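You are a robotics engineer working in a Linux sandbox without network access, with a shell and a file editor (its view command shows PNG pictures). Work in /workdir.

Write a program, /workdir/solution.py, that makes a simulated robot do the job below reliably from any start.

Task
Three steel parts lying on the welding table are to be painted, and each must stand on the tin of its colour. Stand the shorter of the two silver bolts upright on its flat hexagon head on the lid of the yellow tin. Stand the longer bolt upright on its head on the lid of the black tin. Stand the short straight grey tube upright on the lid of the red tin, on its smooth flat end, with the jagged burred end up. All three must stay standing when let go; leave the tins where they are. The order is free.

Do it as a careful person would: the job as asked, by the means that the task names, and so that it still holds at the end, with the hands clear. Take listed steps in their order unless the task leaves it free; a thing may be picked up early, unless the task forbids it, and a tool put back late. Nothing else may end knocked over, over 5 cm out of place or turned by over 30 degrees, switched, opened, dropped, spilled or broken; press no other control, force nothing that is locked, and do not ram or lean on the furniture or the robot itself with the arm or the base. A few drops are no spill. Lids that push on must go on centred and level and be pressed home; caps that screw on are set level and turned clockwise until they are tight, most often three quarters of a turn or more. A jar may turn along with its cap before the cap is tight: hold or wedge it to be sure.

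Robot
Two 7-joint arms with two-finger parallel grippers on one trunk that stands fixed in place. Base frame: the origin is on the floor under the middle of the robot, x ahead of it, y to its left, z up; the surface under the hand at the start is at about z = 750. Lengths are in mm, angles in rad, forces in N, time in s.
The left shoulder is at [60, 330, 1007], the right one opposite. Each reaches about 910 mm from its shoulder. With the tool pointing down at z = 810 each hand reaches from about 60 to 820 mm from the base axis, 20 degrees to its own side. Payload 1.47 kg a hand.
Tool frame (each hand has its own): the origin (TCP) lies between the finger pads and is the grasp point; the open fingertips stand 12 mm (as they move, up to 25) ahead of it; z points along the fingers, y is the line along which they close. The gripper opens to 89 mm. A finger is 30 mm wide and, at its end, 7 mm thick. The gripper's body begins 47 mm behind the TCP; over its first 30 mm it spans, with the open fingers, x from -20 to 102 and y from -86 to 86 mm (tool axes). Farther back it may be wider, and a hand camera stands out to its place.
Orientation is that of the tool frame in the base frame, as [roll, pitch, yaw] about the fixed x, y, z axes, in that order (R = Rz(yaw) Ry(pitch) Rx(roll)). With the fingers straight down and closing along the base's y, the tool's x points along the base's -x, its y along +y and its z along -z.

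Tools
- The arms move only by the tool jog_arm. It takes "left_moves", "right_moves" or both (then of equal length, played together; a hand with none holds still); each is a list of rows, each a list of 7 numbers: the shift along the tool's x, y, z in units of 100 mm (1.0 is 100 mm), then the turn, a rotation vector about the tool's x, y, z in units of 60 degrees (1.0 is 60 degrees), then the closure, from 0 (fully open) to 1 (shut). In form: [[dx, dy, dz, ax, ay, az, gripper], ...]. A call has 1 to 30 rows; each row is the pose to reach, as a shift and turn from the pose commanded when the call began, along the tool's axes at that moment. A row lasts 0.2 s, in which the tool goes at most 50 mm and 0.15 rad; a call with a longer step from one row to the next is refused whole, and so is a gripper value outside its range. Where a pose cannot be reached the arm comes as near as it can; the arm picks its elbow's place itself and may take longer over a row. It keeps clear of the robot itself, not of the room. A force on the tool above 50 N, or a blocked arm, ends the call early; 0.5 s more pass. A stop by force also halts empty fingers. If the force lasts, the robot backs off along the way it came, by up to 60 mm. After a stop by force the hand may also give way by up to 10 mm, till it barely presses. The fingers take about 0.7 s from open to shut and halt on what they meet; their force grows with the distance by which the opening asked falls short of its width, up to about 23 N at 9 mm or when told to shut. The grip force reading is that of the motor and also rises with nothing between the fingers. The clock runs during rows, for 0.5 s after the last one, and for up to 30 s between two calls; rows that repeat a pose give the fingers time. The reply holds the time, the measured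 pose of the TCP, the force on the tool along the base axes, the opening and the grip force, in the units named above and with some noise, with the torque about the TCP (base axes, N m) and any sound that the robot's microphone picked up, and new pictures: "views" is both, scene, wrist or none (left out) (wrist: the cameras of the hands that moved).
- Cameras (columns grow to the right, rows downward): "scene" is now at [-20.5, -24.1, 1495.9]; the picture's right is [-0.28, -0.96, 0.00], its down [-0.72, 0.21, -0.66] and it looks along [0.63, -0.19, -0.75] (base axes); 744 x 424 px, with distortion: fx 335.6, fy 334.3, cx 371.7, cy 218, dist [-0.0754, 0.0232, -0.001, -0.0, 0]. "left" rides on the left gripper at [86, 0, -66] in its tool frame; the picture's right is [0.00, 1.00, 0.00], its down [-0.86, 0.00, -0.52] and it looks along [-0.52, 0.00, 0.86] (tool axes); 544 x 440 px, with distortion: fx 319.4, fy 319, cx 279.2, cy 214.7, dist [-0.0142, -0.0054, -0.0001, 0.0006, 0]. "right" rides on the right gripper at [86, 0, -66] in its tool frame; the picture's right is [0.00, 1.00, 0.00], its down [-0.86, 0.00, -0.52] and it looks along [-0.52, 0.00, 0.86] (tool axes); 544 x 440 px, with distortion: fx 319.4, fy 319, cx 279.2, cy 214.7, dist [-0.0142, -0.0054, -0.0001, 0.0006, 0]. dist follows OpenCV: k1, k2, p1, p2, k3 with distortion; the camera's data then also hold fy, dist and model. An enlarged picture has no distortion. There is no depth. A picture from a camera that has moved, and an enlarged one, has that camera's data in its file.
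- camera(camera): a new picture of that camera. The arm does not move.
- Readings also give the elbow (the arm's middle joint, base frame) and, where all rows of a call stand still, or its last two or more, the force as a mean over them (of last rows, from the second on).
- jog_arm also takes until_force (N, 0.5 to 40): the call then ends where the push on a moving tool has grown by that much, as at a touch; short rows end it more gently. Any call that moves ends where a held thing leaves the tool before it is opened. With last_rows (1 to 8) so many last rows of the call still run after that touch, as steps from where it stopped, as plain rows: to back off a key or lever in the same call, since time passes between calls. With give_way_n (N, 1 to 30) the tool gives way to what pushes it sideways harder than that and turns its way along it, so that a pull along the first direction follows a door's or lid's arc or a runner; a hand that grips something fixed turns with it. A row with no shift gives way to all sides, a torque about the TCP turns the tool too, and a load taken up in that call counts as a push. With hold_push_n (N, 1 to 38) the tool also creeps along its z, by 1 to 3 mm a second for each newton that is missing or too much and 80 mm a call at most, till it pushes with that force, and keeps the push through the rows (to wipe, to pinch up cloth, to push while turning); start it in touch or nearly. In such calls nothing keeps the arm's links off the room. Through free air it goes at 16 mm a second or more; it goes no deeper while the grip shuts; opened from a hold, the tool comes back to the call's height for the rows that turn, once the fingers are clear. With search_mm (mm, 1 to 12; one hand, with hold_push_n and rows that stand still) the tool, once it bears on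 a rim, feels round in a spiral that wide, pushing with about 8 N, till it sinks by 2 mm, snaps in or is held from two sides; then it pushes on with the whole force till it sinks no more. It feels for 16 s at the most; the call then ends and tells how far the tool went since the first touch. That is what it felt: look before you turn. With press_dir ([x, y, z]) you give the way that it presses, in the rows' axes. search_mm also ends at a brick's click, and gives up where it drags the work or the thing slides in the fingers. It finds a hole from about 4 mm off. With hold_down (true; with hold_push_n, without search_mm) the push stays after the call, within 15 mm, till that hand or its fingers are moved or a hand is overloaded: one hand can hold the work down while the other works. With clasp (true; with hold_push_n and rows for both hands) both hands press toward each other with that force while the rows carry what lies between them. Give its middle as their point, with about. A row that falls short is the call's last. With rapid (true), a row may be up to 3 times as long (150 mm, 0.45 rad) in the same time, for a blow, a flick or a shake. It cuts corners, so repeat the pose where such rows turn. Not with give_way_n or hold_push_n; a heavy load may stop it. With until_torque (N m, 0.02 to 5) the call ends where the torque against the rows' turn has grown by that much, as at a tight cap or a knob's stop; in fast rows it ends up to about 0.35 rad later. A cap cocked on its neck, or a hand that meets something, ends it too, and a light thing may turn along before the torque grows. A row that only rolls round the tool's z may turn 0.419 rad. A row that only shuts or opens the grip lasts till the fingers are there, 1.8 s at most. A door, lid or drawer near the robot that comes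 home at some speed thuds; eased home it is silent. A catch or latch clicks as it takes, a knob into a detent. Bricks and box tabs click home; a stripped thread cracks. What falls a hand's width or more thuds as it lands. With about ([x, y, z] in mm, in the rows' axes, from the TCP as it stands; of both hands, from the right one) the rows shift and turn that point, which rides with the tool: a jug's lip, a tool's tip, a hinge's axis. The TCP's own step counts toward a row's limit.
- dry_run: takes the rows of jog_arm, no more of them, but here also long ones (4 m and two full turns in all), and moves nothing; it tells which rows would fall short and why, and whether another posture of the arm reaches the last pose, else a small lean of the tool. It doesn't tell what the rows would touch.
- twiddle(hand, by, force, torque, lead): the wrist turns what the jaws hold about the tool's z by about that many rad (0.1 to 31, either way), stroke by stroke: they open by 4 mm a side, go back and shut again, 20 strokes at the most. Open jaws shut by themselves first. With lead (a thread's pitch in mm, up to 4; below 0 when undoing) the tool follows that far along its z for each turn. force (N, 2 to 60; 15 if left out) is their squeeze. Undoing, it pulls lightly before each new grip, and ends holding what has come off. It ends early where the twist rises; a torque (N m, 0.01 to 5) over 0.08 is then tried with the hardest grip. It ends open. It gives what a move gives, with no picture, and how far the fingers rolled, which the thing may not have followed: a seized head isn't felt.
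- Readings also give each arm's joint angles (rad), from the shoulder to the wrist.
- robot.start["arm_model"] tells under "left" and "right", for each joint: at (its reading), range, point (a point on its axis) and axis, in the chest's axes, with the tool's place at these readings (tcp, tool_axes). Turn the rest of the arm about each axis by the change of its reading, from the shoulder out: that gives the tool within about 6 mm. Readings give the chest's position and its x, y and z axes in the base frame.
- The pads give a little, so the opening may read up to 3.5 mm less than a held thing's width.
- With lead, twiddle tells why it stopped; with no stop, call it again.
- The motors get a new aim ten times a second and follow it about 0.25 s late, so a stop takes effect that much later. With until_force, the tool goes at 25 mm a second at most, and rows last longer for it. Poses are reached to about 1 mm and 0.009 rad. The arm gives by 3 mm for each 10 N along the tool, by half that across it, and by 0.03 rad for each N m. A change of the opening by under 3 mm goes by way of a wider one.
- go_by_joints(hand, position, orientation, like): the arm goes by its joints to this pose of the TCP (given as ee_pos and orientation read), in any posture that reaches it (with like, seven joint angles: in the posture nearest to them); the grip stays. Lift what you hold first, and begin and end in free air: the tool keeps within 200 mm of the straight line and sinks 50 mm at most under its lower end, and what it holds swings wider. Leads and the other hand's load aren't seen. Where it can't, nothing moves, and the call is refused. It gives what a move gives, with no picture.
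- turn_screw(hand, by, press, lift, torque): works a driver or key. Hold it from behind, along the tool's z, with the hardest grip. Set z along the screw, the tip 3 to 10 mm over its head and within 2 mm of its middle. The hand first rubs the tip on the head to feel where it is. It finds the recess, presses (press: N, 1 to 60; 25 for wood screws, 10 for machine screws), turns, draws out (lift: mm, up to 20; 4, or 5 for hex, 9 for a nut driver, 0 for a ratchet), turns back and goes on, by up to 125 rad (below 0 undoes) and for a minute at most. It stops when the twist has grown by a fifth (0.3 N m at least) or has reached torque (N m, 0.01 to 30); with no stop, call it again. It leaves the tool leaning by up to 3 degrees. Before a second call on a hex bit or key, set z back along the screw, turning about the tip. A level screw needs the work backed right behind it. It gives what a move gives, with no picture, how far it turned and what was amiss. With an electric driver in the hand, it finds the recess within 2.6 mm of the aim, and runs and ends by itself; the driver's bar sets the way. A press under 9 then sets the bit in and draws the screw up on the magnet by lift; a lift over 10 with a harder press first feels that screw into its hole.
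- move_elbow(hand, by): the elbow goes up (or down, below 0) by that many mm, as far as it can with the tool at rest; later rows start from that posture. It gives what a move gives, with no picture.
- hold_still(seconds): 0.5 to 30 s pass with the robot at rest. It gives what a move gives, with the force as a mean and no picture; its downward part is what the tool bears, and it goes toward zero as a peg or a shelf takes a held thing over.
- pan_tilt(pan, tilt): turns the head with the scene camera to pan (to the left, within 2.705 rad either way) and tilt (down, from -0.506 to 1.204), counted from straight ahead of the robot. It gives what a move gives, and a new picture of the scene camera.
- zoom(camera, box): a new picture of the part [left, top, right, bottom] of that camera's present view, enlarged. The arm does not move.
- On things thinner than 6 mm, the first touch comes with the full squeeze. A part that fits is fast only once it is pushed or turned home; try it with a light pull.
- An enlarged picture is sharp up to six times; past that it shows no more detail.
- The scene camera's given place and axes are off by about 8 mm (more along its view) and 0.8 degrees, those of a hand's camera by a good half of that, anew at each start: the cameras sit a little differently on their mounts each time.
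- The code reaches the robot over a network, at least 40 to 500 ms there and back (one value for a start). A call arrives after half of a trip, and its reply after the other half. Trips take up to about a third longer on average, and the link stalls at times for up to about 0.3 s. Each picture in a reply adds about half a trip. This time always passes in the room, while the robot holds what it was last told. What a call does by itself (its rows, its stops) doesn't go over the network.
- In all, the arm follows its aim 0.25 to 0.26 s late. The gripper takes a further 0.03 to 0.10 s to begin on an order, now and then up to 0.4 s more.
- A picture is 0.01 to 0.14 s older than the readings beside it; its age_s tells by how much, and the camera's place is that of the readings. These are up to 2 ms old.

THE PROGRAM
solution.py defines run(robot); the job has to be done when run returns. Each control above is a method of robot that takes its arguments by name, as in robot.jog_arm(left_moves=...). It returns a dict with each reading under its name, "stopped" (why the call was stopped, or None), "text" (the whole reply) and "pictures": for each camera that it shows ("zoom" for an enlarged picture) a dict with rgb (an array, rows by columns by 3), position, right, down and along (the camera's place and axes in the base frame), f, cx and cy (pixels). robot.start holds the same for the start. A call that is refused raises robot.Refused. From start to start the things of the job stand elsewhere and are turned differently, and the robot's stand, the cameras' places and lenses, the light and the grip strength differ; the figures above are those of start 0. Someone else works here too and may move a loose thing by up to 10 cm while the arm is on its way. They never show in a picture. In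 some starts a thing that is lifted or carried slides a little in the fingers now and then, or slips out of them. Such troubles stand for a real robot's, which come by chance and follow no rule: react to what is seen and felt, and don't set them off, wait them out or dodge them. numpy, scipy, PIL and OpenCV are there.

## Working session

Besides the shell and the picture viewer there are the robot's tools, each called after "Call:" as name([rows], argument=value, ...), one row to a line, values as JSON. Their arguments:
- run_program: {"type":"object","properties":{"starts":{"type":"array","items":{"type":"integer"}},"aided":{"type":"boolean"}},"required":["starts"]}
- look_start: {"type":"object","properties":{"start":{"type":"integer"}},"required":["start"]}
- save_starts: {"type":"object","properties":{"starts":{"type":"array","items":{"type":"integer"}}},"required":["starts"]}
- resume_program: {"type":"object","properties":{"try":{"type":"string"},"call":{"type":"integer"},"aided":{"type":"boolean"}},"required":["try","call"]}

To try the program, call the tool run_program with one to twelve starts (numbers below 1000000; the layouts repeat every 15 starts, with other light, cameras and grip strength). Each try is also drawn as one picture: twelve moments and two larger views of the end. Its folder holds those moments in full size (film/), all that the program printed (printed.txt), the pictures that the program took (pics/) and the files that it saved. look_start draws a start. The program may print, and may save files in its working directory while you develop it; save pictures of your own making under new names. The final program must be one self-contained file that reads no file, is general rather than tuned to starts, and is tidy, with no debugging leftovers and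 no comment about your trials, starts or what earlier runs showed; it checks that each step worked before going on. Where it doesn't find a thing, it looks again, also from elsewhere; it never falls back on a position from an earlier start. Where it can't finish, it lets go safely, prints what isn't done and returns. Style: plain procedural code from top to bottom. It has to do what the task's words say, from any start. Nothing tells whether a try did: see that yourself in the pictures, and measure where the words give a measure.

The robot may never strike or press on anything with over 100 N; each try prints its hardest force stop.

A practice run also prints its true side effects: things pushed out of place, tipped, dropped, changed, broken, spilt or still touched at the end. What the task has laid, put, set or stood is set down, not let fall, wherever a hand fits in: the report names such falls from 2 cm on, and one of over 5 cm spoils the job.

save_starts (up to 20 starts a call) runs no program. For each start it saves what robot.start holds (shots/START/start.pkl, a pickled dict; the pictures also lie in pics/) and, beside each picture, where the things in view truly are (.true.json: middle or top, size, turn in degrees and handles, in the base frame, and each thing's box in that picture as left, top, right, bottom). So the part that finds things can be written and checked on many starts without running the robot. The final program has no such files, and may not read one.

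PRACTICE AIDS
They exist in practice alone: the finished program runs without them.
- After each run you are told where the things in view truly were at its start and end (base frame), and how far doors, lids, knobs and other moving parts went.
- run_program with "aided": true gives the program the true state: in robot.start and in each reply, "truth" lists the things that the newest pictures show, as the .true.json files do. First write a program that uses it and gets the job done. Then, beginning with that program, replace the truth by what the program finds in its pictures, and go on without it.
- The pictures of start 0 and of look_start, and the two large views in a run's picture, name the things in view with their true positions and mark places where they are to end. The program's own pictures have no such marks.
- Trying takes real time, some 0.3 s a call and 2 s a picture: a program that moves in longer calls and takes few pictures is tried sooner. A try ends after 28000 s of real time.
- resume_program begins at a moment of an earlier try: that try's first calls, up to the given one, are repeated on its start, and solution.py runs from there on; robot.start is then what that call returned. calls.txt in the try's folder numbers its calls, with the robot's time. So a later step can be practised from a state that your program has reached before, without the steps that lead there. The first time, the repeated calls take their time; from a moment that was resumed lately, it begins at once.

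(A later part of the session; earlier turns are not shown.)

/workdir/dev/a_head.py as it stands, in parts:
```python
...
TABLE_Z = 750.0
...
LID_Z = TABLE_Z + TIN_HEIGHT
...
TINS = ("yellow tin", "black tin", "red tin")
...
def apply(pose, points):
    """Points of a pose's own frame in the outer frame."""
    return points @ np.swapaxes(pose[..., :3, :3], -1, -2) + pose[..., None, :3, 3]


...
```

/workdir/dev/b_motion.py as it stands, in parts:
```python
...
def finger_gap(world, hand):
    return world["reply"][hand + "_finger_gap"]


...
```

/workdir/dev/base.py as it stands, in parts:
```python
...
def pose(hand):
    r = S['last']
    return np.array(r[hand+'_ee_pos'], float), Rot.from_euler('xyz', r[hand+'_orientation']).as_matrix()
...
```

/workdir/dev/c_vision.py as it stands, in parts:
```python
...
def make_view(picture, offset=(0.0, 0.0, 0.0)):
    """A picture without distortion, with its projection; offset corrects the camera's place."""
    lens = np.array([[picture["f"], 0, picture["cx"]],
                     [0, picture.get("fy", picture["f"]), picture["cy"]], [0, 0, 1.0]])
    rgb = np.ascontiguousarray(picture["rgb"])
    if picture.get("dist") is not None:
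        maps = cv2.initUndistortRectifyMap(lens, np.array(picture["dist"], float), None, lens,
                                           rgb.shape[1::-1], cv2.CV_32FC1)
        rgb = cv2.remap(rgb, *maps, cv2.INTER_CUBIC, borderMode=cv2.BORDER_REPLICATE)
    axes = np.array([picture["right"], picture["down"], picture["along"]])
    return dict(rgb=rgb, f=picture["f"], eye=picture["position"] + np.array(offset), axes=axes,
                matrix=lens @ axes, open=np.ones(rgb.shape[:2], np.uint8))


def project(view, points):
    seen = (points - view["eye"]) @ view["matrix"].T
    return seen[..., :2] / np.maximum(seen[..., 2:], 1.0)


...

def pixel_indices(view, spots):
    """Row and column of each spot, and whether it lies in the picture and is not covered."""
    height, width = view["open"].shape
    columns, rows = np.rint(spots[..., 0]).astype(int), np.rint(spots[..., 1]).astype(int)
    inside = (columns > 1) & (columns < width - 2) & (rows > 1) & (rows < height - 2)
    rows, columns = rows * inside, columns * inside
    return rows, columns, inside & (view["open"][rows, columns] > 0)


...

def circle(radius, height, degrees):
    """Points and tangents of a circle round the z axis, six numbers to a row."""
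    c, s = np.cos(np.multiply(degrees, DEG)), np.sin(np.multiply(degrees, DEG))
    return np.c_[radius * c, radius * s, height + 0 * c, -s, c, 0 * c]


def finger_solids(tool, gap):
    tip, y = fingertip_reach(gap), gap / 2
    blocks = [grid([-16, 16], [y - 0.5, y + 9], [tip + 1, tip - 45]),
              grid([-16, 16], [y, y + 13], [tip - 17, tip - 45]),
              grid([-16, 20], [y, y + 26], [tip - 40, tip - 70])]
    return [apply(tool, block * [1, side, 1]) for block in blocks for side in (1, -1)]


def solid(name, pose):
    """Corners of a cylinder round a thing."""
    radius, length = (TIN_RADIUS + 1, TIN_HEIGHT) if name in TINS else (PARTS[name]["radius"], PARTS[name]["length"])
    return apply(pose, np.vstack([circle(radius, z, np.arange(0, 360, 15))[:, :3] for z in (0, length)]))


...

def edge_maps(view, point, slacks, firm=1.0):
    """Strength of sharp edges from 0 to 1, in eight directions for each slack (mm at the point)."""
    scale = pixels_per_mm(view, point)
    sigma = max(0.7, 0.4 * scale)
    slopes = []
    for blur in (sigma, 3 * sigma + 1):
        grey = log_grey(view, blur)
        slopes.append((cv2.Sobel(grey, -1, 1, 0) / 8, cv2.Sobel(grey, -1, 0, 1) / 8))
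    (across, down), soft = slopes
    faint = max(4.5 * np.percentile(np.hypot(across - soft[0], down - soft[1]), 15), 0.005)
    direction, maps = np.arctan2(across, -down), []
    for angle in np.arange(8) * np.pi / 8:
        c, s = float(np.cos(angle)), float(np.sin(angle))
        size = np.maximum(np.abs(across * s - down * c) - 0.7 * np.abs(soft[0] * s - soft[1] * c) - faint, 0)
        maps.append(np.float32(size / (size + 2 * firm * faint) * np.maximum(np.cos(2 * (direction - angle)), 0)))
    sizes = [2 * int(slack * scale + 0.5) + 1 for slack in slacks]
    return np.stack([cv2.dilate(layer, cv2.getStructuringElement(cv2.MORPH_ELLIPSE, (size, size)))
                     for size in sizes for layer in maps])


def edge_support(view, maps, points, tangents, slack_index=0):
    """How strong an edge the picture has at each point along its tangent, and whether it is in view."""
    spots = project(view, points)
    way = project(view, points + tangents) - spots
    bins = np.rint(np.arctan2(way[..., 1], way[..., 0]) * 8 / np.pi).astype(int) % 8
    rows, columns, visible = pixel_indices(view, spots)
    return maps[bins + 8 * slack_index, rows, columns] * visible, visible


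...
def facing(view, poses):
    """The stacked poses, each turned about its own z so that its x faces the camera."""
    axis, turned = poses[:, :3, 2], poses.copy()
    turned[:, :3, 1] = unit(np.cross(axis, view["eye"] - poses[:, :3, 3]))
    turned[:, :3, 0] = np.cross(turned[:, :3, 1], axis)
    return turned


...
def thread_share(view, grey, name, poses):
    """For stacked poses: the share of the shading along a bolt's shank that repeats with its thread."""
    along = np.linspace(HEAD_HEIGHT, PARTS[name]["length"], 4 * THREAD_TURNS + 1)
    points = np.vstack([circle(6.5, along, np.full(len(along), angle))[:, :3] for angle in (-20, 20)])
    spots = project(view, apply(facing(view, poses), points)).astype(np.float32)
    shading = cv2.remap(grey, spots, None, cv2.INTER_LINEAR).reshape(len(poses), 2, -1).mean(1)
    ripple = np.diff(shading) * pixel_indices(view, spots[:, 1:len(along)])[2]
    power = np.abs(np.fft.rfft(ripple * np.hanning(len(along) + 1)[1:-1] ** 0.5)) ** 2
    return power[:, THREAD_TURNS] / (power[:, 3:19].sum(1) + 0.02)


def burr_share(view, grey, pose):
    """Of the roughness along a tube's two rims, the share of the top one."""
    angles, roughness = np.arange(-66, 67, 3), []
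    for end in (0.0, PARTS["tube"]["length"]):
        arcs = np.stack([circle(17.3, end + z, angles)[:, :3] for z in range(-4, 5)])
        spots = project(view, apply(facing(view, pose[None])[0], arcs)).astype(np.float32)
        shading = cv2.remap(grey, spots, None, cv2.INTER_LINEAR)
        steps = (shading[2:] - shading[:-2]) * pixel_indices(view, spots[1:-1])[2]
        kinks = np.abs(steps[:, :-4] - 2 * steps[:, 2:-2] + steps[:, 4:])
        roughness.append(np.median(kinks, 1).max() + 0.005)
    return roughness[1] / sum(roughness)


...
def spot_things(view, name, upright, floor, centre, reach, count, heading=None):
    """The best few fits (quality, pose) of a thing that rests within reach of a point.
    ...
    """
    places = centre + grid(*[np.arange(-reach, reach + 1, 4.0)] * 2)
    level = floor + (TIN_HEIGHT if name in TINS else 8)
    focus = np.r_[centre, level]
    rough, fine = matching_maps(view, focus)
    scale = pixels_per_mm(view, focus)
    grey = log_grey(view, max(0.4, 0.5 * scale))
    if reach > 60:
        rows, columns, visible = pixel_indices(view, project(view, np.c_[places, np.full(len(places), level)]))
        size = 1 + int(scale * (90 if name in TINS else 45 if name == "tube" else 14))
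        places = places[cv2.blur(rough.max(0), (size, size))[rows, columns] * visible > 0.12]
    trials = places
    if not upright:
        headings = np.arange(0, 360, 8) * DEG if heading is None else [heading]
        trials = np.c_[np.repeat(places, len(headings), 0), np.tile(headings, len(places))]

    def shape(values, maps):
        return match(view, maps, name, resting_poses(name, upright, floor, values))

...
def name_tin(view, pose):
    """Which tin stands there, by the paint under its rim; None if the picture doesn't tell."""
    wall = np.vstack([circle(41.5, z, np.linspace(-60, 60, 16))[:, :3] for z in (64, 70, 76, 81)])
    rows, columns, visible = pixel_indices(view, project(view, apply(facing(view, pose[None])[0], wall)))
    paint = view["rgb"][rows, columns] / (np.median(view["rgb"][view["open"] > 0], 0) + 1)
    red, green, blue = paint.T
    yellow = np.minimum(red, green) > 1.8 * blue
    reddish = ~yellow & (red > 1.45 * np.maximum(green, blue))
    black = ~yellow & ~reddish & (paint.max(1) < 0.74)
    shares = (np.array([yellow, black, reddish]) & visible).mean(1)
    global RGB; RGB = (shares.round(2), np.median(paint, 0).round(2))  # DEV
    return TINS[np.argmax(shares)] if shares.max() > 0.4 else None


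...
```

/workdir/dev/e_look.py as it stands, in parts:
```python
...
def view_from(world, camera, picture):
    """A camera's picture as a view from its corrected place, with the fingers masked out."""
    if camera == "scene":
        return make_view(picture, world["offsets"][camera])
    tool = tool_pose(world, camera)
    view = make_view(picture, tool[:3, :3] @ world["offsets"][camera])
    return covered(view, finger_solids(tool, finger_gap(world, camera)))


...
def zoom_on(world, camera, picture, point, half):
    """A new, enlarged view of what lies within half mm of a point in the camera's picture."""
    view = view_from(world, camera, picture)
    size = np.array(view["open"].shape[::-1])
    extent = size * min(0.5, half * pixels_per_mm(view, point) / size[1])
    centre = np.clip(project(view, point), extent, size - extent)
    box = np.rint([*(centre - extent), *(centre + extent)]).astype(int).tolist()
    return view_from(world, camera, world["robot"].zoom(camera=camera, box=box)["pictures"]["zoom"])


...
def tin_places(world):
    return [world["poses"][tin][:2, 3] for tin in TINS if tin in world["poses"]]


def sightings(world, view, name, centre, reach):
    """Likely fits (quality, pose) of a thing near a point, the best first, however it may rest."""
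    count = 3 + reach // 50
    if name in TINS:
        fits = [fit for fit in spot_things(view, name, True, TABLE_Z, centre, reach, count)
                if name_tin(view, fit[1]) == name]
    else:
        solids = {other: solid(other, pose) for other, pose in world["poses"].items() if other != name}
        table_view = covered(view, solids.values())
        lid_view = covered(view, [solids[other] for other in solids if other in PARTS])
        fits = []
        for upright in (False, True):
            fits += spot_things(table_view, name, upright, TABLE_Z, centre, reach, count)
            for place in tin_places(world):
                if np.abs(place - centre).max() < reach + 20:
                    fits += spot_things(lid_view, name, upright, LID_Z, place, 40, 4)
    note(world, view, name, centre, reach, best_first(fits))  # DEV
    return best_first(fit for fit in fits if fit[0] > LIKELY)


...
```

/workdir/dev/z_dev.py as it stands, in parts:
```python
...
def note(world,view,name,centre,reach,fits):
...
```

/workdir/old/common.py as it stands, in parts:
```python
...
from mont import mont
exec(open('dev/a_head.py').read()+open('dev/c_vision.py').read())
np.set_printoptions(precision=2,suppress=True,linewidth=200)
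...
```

```bash
cd /workdir; for s in 49 54 57 59 61; do echo == $s; grep -E '== PLAN|INJECT|LOST|FAILED|bears False|NO WALL' runs/009_start$s/log.txt | cut -c1-130 | sed 's/== PLAN//' | awk '{$1=$1};1' | uniq -f1; grep -c 'NO PLAN' runs/009_start$s/log.txt; done; grep -E 'bears|THUD' runs/009_start57/log.txt | sed 's/ q \[[^]]*\]//'| cut -c1-140; grep -h -E 'wall|WALL' runs/009*/log.txt | sed -E 's/.*\[(.*)\].*/\1/' | tr ',' '\n' | sort -n | head -5 | tr '\n' ' '
```

```text
== 49
58.2 short bolt right lay lean 0 w14 cost 1.4 [ 604 -139] 1 -> [ 604 -139] -59
98.5 short bolt right STAND lean 44 w14 cost 0.1 [ 604 -139] -59 -> [ 898 -156] up lid
127.0 INJECT near short bolt
128.7 LOST short bolt [ 808. -170. 932.]
143.2 short bolt right STAND lean 49 w14 cost 5.0 [ 828 -172] up -> [ 898 -156] up lid
175.9 long bolt right lay lean 0 w14 cost 2.0 [614 -1] 0 -> [554 -1] 100
213.8 long bolt left STAND lean 44 w14 cost 0.0 [554 -1] 100 -> [801 199] up lid
245.3 INJECT near long bolt
246.9 LOST long bolt [716. 203. 936.]
389.1 tube left STAND lean 44 w34 cost 0.5 [516 180] -179 -> [672 157] up lid
417.2 INJECT low tube
420.1 LOST tube [669. 167. 931.]
569.5 tube left STAND lean 38 w34 cost 0.7 [485 60] 17 -> [672 157] up lid
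0
== 54
50.3 short bolt left lay lean -20 w14 cost 4.8 [ 453 -141] 0 -> [401 -61] -100
72.7 LOST short bolt [ 460. -139. 898.]
85.2 short bolt right lay lean 0 w22 cost 6.4 [ 459 -138] -5 -> [393 -81] -100
105.4 TAKE FAILED
113.2 short bolt right lay lean -20 w22 cost 9.4 [496 -69] -2 -> [393 -81] -100
154.3 short bolt right STAND lean 44 w14 cost 0.4 [393 -81] -100 -> [ 816 -128] up lid
175.1 LOST short bolt [ 387. -100. 914.]
238.2 short bolt right STAND lean 49 w14 cost 3.3 [391 -87] up -> [ 816 -128] up lid
260.0 INJECT lie short bolt
263.9 LOST short bolt [ 796. -133. 882.]
306.1 short bolt right STAND lean 49 w14 cost 1.5 [ 812 -126] -163 lid -> [ 816 -128] up lid
340.8 long bolt right lay lean -20 w14 cost 2.0 [461 -1] 0 -> [401 -1] -80
364.8 LOST long bolt [402. -6. 820.]
377.3 long bolt right STAND lean 44 w14 cost 0.0 [416 3] -101 -> [ 551 -135] up lid
398.5 LOST long bolt [420. -57. 912.]
412.6 long bolt left lay lean 0 w14 cost 1.2 [399 42] 68 -> [401 -1] 119
445.6 long bolt right STAND lean 44 w14 cost 0.0 [401 -1] 119 -> [ 551 -135] up lid
472.5 INJECT near long bolt
474.0 LOST long bolt [ 504. -152. 935.]
488.7 tube right STAND lean 44 w34 cost 0.6 [363 180] -179 -> [511 128] up lid
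516.7 LOST tube [356. 184. 845.]
534.1 tube left STAND lean 44 w34 cost 0.0 [400 158] -157 -> [511 128] up lid
564.2 INJECT lie tube
567.0 LOST tube [505. 116. 884.]
581.2 tube left STAND lean 44 w34 cost 0.4 [512 128] -119 lid -> [511 128] up lid
4
== 57
64.1 long bolt right STAND lean 38 w14 cost 0.7 [413 48] 0 -> [782 -54] up lid
87.4 TAKE FAILED
93.9 long bolt right STAND lean 44 w14 cost 0.2 [360 56] 0 -> [782 -54] up lid
126.4 INJECT near long bolt
128.2 LOST long bolt [692. -68. 936.]
231.4 long bolt right lay lean 20 w14 cost 12.4 [712 -79] up -> [473 -12] 119
274.2 long bolt right STAND lean 44 w14 cost 0.0 [473 -12] 119 -> [782 -54] up lid
325.1 tube left lay lean -20 w34 cost 1.5 [315 229] 179 -> [375 169] -140
365.0 tube left STAND lean 44 w34 cost 0.1 [375 169] -140 -> [648 277] up lid
398.2 INJECT near tube
400.4 LOST tube [586. 263. 959.]
416.3 tube left STAND lean 44 w34 cost 0.0 [530 208] -145 -> [648 277] up lid
459.2 short bolt left STAND lean 31 w14 cost 1.1 [405 -91] 1 -> [ 615 -115] up lid
490.2 INJECT near short bolt
492.0 LOST short bolt [550. -76. 932.]
515.4 short bolt right STAND lean 49 w14 cost 3.3 [571 -65] up -> [ 615 -115] up lid
0
== 59
42.0 long bolt left lay lean 0 w14 cost 1.2 [563 0] 0 -> [503 0] 40
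74.7 long bolt left STAND lean 44 w14 cost 0.2 [503 0] 40 -> [835 -35] up lid
95.0 LOST long bolt [514. 8. 821.]
110.2 long bolt left STAND lean 44 w14 cost 0.2 [508 1] 41 -> [835 -35] up lid
133.4 LOST long bolt [728. 74. 897.]
148.7 tube left STAND lean 31 w34 cost 2.4 [465 180] -179 -> [732 207] up lid
178.4 INJECT near tube
179.9 LOST tube [692. 167. 957.]
198.2 tube left STAND lean 44 w34 cost 0.0 [667 111] -139 -> [732 207] up lid
248.6 short bolt left lay lean -20 w14 cost 1.6 [ 554 -138] 0 -> [494 -78] 40
298.6 short bolt left STAND lean 44 w14 cost 0.0 [494 -78] 40 -> [ 689 -141] up lid
325.9 LOST short bolt [458. -64. 846.]
352.2 short bolt left STAND lean 49 w14 cost 3.3 [480 -55] up -> [ 689 -141] up lid
371.8 LOST short bolt [500. -47. 873.]
391.3 short bolt right STAND lean 31 w14 cost 1.9 [514 -85] -49 -> [ 689 -141] up lid
426.5 INJECT lie short bolt
429.8 LOST short bolt [ 684. -125. 885.]
461.5 short bolt left STAND lean 44 w14 cost 0.6 [ 690 -140] 101 lid -> [ 689 -141] up lid
498.9 bears False dz -9.1
498.9 SET DOWN FAILED
524.9 short bolt left STAND lean 44 w14 cost 0.7 [ 690 -140] 101 lid -> [ 690 -143] up lid
9
== 61
62.7 long bolt right STAND lean 31 w14 cost 1.5 [463 2] 0 -> [846 -50] up lid
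86.3 TAKE FAILED
96.7 long bolt right STAND lean 44 w14 cost 0.2 [379 60] 0 -> [846 -50] up lid
126.1 LOST long bolt [521. 3. 852.]
144.3 long bolt right STAND lean 44 w14 cost 0.7 [421 3] 4 -> [846 -50] up lid
174.0 INJECT near long bolt
175.8 LOST long bolt [774. -18. 935.]
384.0 short bolt right STAND lean 31 w14 cost 2.3 [ 455 -139] 0 -> [ 677 -148] up lid
413.8 INJECT near short bolt
415.6 LOST short bolt [ 622. -134. 931.]
648.4 short bolt left STAND lean 44 w14 cost 1.3 [ 597 -106] 100 -> [ 677 -148] up lid
673.7 LOST short bolt [590. -87. 919.]
691.2 short bolt left lay lean -20 w14 cost 1.5 [616 -44] -105 -> [523 -58] -120
731.7 short bolt left STAND lean 44 w14 cost 0.0 [523 -58] -120 -> [ 677 -148] up lid
778.5 tube right STAND lean 44 w34 cost 1.2 [366 179] 179 -> [547 192] up lid
812.3 INJECT low tube
815.4 LOST tube [549. 182. 931.]
830.7 tube left STAND lean 44 w34 cost 0.0 [546 193] up lid -> [547 192] up lid
0
 128.2    . r fingers [692.0, -68.2, 935.9]  gap 39.9 0.1 F [0.7, 0.7, 0.0]  THUD
 267.6 bears True dz 0.8
 316.0 bears True dz -0.8
 359.6 bears True dz 1.8
 400.4    . l fingers [586.5, 262.8, 959.1]  gap 59.8 0.1 F [-0.1, 1.3, 0.1]  THUD
 451.8 bears True dz 0.7
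 492.0    . l fingers [550.2, -76.0, 931.6]  gap 40.1 0.0 F [0.2, 0.3, -1.0]  THUD
 542.8 bears True dz 0.1
 0.68 0.7   0.71  0.71  0.72 
```

```bash
cd /workdir; for s in 52 53 54 57 59 61; do echo == $s; grep -B3 -E 'FAILED|REFUSED' runs/009_start$s/log.txt | sed 's/ q \[[^]]*\]//' | cut -c1-175; done
```

```text
== 52
  78.6    . r jog 1 [567.4, -139.5, 777.0] miss 1.1 0.007 gap 27.6 0.1 F [0.2, 0.3, 0.0]  
  78.6 #21 refit8 right short bolt 0.16 [ 527 -159] 0; 0.12 [ 588 -139] 2  TRUE [ 590 -180  759] yaw -88 tilt 95
  81.0    . r jog 5 [568.2, -140.2, 842.3] miss 1.1 0.000 gap 27.6 0.0 F [-0.2, -0.5, 0.0]  
  81.0 TAKE FAILED
--
 250.8    . r jog 24 [858.5, -103.2, 883.2] miss 0.9 0.000 gap 13.9 21.7 F [-0.4, 0.6, 0.0]  
 252.3    . r jog 4 [858.0, -104.2, 882.4] miss 1.8 0.004 gap 13.9 21.7 F [-0.3, -0.4, 0.8]  
 252.3 bears False dz -9.2
 252.3 SET DOWN FAILED
--
 533.0    . l jog 5 [596.4, 268.4, 963.5] miss 0.8 0.000 gap 59.9 0.1 F [0.3, -0.6, 0.5]  
 533.0 route 75 [ 964. 1070.]
 533.0 refused go_by_joints it found no way there; nothing moved
 533.0 SWING REFUSED [-0.5 -0.4  0.  -0.1  1.6  1.   0.6]
== 53
 668.5    . r jog 24 [767.7, -210.6, 883.7] miss 1.4 0.002 gap 14.0 27.2 F [0.5, 0.0, -1.5]  
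 670.2    . r jog 4 [768.8, -211.7, 881.8] miss 0.7 0.001 gap 14.0 28.5 F [0.3, -0.2, -0.3]  
 670.2 bears False dz -9.0
 670.2 SET DOWN FAILED
== 54
 103.5    . r jog 1 [445.4, -130.6, 776.8] miss 1.0 0.004 gap 35.7 0.0 F [0.6, -0.9, 0.4]  
 103.5 #24 refit8 right short bolt 0.18 [ 496 -162] -2; 0.13 [ 479 -110] -6  TRUE [497 -69 759] yaw -92 tilt 95
 105.4    . r jog 5 [446.4, -129.8, 842.6] miss 1.5 0.000 gap 35.7 0.1 F [0.2, 0.1, 0.0]  
 105.4 TAKE FAILED
== 57
  85.1    . r jog 1 [426.4, 50.8, 780.4] miss 1.1 0.005 gap 39.8 0.1 F [-0.4, -0.2, 0.2]  
  85.1 #20 refit8 right long bolt 0.28 [390  56] 10; 0.28 [389  57] 11  TRUE [359  55 759] yaw -90 tilt 93
  87.4    . r jog 5 [426.0, 50.2, 844.5] miss 1.2 0.004 gap 39.8 0.0 F [-0.4, -1.2, -0.2]  
  87.4 TAKE FAILED
== 59
 497.5    . l jog 24 [670.3, -147.0, 885.7] miss 0.4 0.002 gap 14.1 28.0 F [0.1, -0.8, -0.4]  
 498.9    . l jog 4 [670.5, -147.1, 883.3] miss 0.4 0.003 gap 14.1 28.0 F [0.0, 0.9, -0.1]  
 498.9 bears False dz -9.1
 498.9 SET DOWN FAILED
== 61
  83.8    . r jog 1 [473.3, -0.6, 779.9] miss 1.3 0.004 gap 39.7 0.1 F [0.1, -0.5, 0.0]  
  83.8 #16 refit8 right long bolt 0.10 [477  11] 9; 0.08 [471  10] 10  TRUE [381  59 759] yaw -90 tilt 93
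  86.3    . r jog 5 [473.7, -0.0, 846.4] miss 1.7 0.000 gap 39.7 0.1 F [-0.5, 0.3, 0.1]  
  86.3 TAKE FAILED
```

```bash
cd /workdir; awk '($1>=396 && $1<=402) || ($1>=432 && $1<=460)|| ($1>=488 && $1<=494) || $1>=528' runs/009_start57/log.txt | grep -v 'still_there.*tin\|route' | sed 's/ q \[[^]]*\]//' | cut -c1-165; cat runs/009_start57/printed.txt | tail -3; echo; for s in 52 53 59; do grep -B22 'bears False' runs/009_start$s/log.txt | grep -E '#|PLAN|jog 18|fingers' | sed 's/ q \[[^]]*\]//' | cut -c1-150; done
```

```text
 396.2    . l jog 24 [500.0, 203.9, 931.5] miss 2.3 0.005 gap 33.2 28.0 F [1.1, -0.4, -2.8]  
 398.2    . l jog 6 [586.3, 262.9, 959.1] miss 2.5 0.006 gap 33.2 27.5 F [0.6, 0.3, -2.7]  
 398.2 INJECT near tube
 400.4    . l fingers [586.5, 262.8, 959.1]  gap 59.8 0.1 F [-0.1, 1.3, 0.1]  THUD
 400.4 LOST tube [586. 263. 959.]
 433.2    . l jog 18 [518.0, 200.8, 775.7] miss 6.8 0.000 gap 60.1 0.1 F [-0.2, -0.1, 0.2] stopped in row 11 (left hand): the force on the tool changed by as much as
 434.2    . l jog 1 [517.2, 200.8, 779.1] miss 0.8 0.005 gap 60.1 0.1 F [-0.3, 0.0, 0.1]  
 434.2 #91 refit8 left tube 0.40 [530 208] -145; 0.38 [543 217] -144  TRUE [529 209 767] yaw 125 tilt 90
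 436.9    . l fingers [517.4, 200.8, 779.1]  gap 33.7 28.1 F [-0.1, -0.1, 0.8]  
 439.1    . l jog 7 [517.2, 201.1, 941.0] miss 1.9 0.004 gap 33.7 28.0 F [0.3, 0.1, -2.0]  
 444.4    . l jog 23 [646.9, 287.3, 956.9] miss 2.3 0.006 gap 33.7 27.4 F [0.0, -0.3, -2.3]  
 444.4 #92 refit16 left red tin 0.49 [647 281] up; 0.14 [608 212] up  TRUE [647 279 800] yaw 92 tilt 0
 447.3    . l jog 7 [643.0, 291.3, 931.3] miss 1.2 0.009 gap 33.7 27.9 F [-0.6, 0.0, -2.4]  
 451.8    . l jog 24 [642.8, 292.0, 919.2] miss 6.8 0.000 gap 33.7 27.9 F [-0.8, -0.5, -1.9] stopped in row 19 (left hand): the force on the tool changed by as much 
 451.8 bears True dz 0.7
 451.8 wall (array([0.79, 0.77]), 24)
 451.8 held tube [ 0.4 -1.4 -0.6] tilt 0
 454.2    . l fingers [643.3, 291.6, 918.9]  gap 59.3 0.1 F [0.3, -0.1, -0.5]  
 456.0    . l jog 5 [629.9, 337.1, 963.9] miss 1.6 0.000 gap 59.3 0.1 F [0.5, -0.2, 1.0]  
 457.2    . l jog 2 [631.5, 336.9, 1003.2] miss 1.8 0.001 gap 59.3 0.1 F [-0.1, 0.9, -0.5]  
 459.2    . l swing 0.01 [379.6, 429.2, 1070.1] miss 0.6 0.006 gap 59.3 0.0 F [-0.9, 1.2, 0.0]  
 459.2 #96 is_still_there scene short bolt 0.62 [402 -94] 0; 0.33 [416 -94] 2  TRUE [404 -90 759] yaw -90 tilt 95
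 459.2 #97 is_still_there scene long bolt 0.67 [780 -55] up lid; 0.38 [766 -55] up lid  TRUE [778 -52 882] yaw -22 tilt 0
 459.2 #98 is_still_there scene tube 0.63 [652 282] up lid; 0.63 [652 282] up lid  TRUE [646 280 905] yaw 135 tilt 0
 459.2 == PLAN short bolt left STAND lean 31 w14 cost 1.1 [405 -91] 1 -> [ 615 -115] up lid
 490.2    . l jog 20 [550.3, -75.8, 931.1] miss 1.4 0.001 gap 13.9 28.1 F [-0.2, 0.1, -1.2]  
 490.2 INJECT near short bolt
 492.0    . l fingers [550.2, -76.0, 931.6]  gap 40.1 0.0 F [0.2, 0.3, -1.0]  THUD
 492.0 LOST short bolt [550. -76. 932.]
 493.7    . l jog 5 [501.3, -101.3, 966.1] miss 0.6 0.002 gap 40.1 0.1 F [-0.8, 0.2, 0.2]  
 529.8    . r jog 18 [558.8, -49.2, 793.3] miss 0.7 0.003 gap 39.4 0.1 F [-0.4, 0.4, 0.3]  
 531.5    . r fingers [558.7, -49.2, 793.2]  gap 13.7 28.1 F [0.0, -0.7, -0.3]  
 533.5    . r jog 6 [557.0, -47.8, 932.4] miss 2.3 0.002 gap 13.7 27.8 F [0.0, -0.1, -0.8]  
 535.0    . r jog 3 [604.0, -99.9, 933.7] miss 1.7 0.003 gap 13.7 27.8 F [-0.2, 0.3, -0.5]  
 535.0 #109 refit16 right yellow tin 0.66 [ 614 -114] up; 0.34 [ 548 -177] up  TRUE [ 613 -114  800] yaw 60 tilt 0
 537.9    . r jog 8 [602.1, -98.9, 905.8] miss 1.0 0.003 gap 13.7 27.5 F [0.9, -0.1, -1.3]  
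 542.8    . r jog 24 [602.0, -98.4, 893.2] miss 6.3 0.003 gap 13.7 28.6 F [-0.2, -0.3, 0.5] stopped in row 20 (right hand): the force on the tool changed by as much 
 542.8 bears True dz 0.1
 542.8 wall (array([0.82, 0.9 ]), 24)
 542.8 held short bolt [-0.4  0.3  0.4] tilt 0
 545.2    . r fingers [602.2, -98.6, 893.2]  gap 39.7 0.2 F [0.3, 1.0, 0.8]  
 547.0    . r jog 5 [575.4, -66.1, 942.5] miss 1.4 0.002 gap 39.7 0.0 F [0.0, -0.1, 0.2]  
 548.0    . r jog 1 [575.7, -65.7, 962.9] miss 0.6 0.002 gap 39.7 0.1 F [0.2, -0.5, 0.9]  
 550.0    . r swing 0.02 [380.0, -429.0, 1070.7] miss 0.7 0.005 gap 39.7 0.1 F [0.1, 0.2, 0.0]  
 550.0 #113 is_still_there scene short bolt 0.58 [ 614 -120] up lid; 0.37 [ 603 -117] up lid  TRUE [ 614 -114  874] yaw -61 tilt 0
 550.0 #114 is_still_there scene long bolt 0.66 [779 -55] up lid; 0.37 [767 -55] up lid  TRUE [778 -52 882] yaw -22 tilt 0
 550.0 #115 is_still_there scene tube 0.63 [652 282] up lid; 0.54 [659 285] up lid  TRUE [646 280 905] yaw 135 tilt 0
inject near tube
inject near short bolt
clock 550 real 1287 {'PLAN': 9, 'LOST': 3, 'FAILED': 1, 'REFUSED': 0}

 216.2 #55 is_still_there scene long bolt 0.71 [562   2] 0; 0.39 [579   2] 0  TRUE [562   0 759] yaw -90 tilt 94
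 216.2 #56 is_still_there scene tube 0.69 [465 181] 179; 0.28 [480 181] -179  TRUE [465 180 767] yaw -90 tilt 90
 216.2 == PLAN short bolt right STAND lean 38 w14 cost 1.5 [873 -86] -172 lid -> [874 -87] up lid
 219.5    . r fingers [380.2, -428.8, 1070.3]  gap 40.5 0.0 F [0.6, -0.4, -0.2]  
 224.8 #57 refit18 right short bolt 0.48 [882 -86] -173 lid; 0.36 [895 -84] -172 lid  TRUE [872 -87 859] yaw 96 tilt 95
 232.5    . r jog 18 [862.5, -88.1, 877.8] miss 9.6 0.002 gap 40.5 0.6 F [-0.2, 0.0, 1.9] stopped in row 11 (right hand): the force on the tool change
 233.4 #58 refit8 right short bolt 0.47 [881 -86] -172 lid; 0.32 [861 -82] -164 lid  TRUE [872 -87 859] yaw 96 tilt 95
 235.8    . r fingers [862.6, -87.9, 879.8]  gap 13.9 21.9 F [0.0, 0.1, -0.3]  
 242.5 #59 refit16 right yellow tin 0.40 [874 -89] up; 0.28 [936 -49] up  TRUE [873 -89 800] yaw -155 tilt 0
 633.8 #124 is_still_there scene long bolt 0.69 [785 -41] up lid; 0.37 [795 -41] up lid  TRUE [787 -41 882] yaw -163 tilt 0
 633.8 #125 is_still_there scene tube 0.65 [786 141] up lid; 0.53 [822 148] 9 lid  TRUE [783 143 905] yaw 33 tilt 0
 633.8 == PLAN short bolt right STAND lean 31 w14 cost 3.0 [ 774 -189] 125 lid -> [ 773 -186] up lid
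 638.6    . r fingers [380.1, -429.1, 1070.1]  gap 40.0 0.0 F [-0.2, -0.6, -0.4]  
 642.1 #126 refit18 right short bolt 0.35 [ 779 -196] 123 lid; 0.32 [ 788 -210] 118 lid  TRUE [ 773 -187  859] yaw -151 tilt 95
 650.1    . r jog 18 [769.2, -181.3, 878.1] miss 8.3 0.000 gap 40.0 0.1 F [0.9, 0.0, 1.1] stopped in row 11 (right hand): the force on the tool change
 651.1 #127 refit8 right short bolt 0.33 [ 778 -196] 126 lid; 0.30 [ 779 -172] 128 lid  TRUE [ 773 -187  859] yaw -151 tilt 95
 653.6    . r fingers [769.1, -180.6, 881.3]  gap 14.0 27.8 F [0.4, 0.0, 3.5]  
 659.8 #128 refit16 right yellow tin 0.37 [ 773 -188] up; 0.22 [ 832 -134] up  TRUE [ 774 -187  800] yaw -44 tilt 0
 461.5 #99 is_still_there scene tube 0.62 [734 212] up lid; 0.45 [779 225] 18 lid  TRUE [733 207 905] yaw 133 tilt 0
 461.5 NO PLAN long bolt
 461.5 == PLAN short bolt left STAND lean 44 w14 cost 0.6 [ 690 -140] 101 lid -> [ 689 -141] up lid
 474.2 #100 refit18 left short bolt 0.42 [ 690 -149] 101 lid; 0.37 [ 684 -127] 94 lid  TRUE [ 687 -140  859] yaw 4 tilt 95
 481.0    . l jog 18 [685.9, -130.6, 877.0] miss 8.9 0.003 gap 39.9 0.2 F [0.0, 0.3, 1.0] stopped in row 11 (left hand): the force on the tool changed
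 481.8 #101 refit8 left short bolt 0.46 [ 690 -149] 102 lid; 0.36 [ 683 -127] 91 lid  TRUE [ 687 -140  859] yaw 4 tilt 95
 483.7    . l fingers [687.2, -129.3, 878.9]  gap 14.1 28.3 F [-0.2, 0.6, -0.4]  
 489.6 #102 refit16 left yellow tin 0.59 [ 690 -143] up; 0.21 [747 -96] up  TRUE [ 692 -141  800] yaw -174 tilt 0
```

```bash
cd /workdir; cp -r dev old/dev_009; python3 - <<'E'
def sub(f,a,b,n=1):
    s=open(f).read(); assert s.count(a)==n,(f,a,s.count(a)); open(f,'w').write(s.replace(a,b))
f='dev/c_vision.py'
sub(f,'''    """A picture without distortion, with its projection; offset corrects the camera's place."""''',
'''    """A picture without distortion, with its projection; offset corrects the camera's place.

    sight tells for each pixel how far, measured level from the eye, nothing is known to be in the way.
    """''')
sub(f,'open=np.ones(rgb.shape[:2], np.uint8))','sight=np.full(rgb.shape[:2], np.inf, np.float32))')
s=open(f).read(); a=s.index('def pixel_indices'); b=s.index('def circle')
s=s[:a]+'''def locate(view, points):
    """Row and column of each point, and whether it lies in the picture and is not covered."""
    height, width = view["sight"].shape
    columns, rows = np.moveaxis(np.rint(project(view, points)).astype(int), -1, 0)
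    inside = (columns > 1) & (columns < width - 2) & (rows > 1) & (rows < height - 2)
    rows, columns = rows * inside, columns * inside
    away = (points[..., 0] - view["eye"][0]) ** 2 + (points[..., 1] - view["eye"][1]) ** 2
    return rows, columns, inside & (away < view["sight"][rows, columns] ** 2)


def covered(view, corners, beyond=0.0):
    """The view with the picture of a convex solid masked out, from the given level distance on."""
    limit = np.full_like(view["sight"], np.inf)
    corners = corners[(corners - view["eye"]) @ view["axes"][2] > 10]
    if len(corners) > 2:
        cv2.fillConvexPoly(limit, cv2.convexHull(np.rint(project(view, corners)).astype(np.int32)), float(beyond))
    return dict(view, sight=np.minimum(view["sight"], limit))


'''+s[b:]
open(f,'w').write(s)
sub(f,'''    spots = project(view, points)
    way = project(view, points + tangents) - spots
''','''    way = project(view, points + tangents) - project(view, points)
''')
sub(f,'rows, columns, visible = pixel_indices(view, spots)','rows, columns, visible = locate(view, points)')
sub(f,'''    points = np.vstack([circle(6.5, along, np.full(len(along), angle))[:, :3] for angle in (-20, 20)])
    spots = project(view, apply(facing(view, poses), points)).astype(np.float32)
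    shading = cv2.remap(grey, spots, None, cv2.INTER_LINEAR).reshape(len(poses), 2, -1).mean(1)
    ripple = np.diff(shading) * pixel_indices(view, spots[:, 1:len(along)])[2]
''','''    shank = np.vstack([circle(6.5, along, np.full(len(along), angle))[:, :3] for angle in (-20, 20)])
    points = apply(facing(view, poses), shank)
    shading = shading_at(view, grey, points).reshape(len(poses), 2, -1).mean(1)
    ripple = np.diff(shading) * locate(view, points[:, 1:len(along)])[2]
''')
sub(f,'''        spots = project(view, apply(facing(view, pose[None])[0], arcs)).astype(np.float32)
        shading = cv2.remap(grey, spots, None, cv2.INTER_LINEAR)
        steps = (shading[2:] - shading[:-2]) * pixel_indices(view, spots[1:-1])[2]
''','''        points = apply(facing(view, pose[None])[0], arcs)
        shading = shading_at(view, grey, points)
        steps = (shading[2:] - shading[:-2]) * locate(view, points[1:-1])[2]
''')
sub(f,'''def edge_maps(''','''def shading_at(view, grey, points):
    return cv2.remap(grey, project(view, points).astype(np.float32), None, cv2.INTER_LINEAR)


def edge_maps(''')
sub(f,'pixel_indices(view, project(view, np.c_[places, np.full(len(places), level)]))','locate(view, np.c_[places, np.full(len(places), level)])')
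sub(f,'pixel_indices(view, project(view, apply(facing(view, pose[None])[0], wall)))','locate(view, apply(facing(view, pose[None])[0], wall))')
sub(f,'view["open"] > 0','view["sight"] > 0')

f='dev/e_look.py'
sub(f,'''    return covered(view, finger_solids(tool, finger_gap(world, camera)))
''','''    for corners in finger_solids(tool, finger_gap(world, camera)):
        view = covered(view, corners)
    return view
''')
sub(f,'view["open"].shape','view["sight"].shape')
s=open(f).read(); a=s.index('        solids = {other'); b=s.index('    note(world, view, name, centre, reach, best_first')
s=s[:a]+'''        for other, pose in world["poses"].items():
            if other != name:
                beyond = np.linalg.norm(pose[:2, 3] - view["eye"][:2]) - 15 if other in TINS else 0.0
                view = covered(view, solid(other, pose), max(beyond, 0.0))
        fits = []
        for upright in (False, True):
            fits += spot_things(view, name, upright, TABLE_Z, centre, reach, count)
            for place in tin_places(world):
                if np.abs(place - centre).max() < reach + 20:
                    fits += spot_things(view, name, upright, LID_Z, place, 40, 4)
'''+s[b:]
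open(f,'w').write(s)
E
grep -n "lid_view\|table_view" dev/e_look.py
```

```text
(no output)
```

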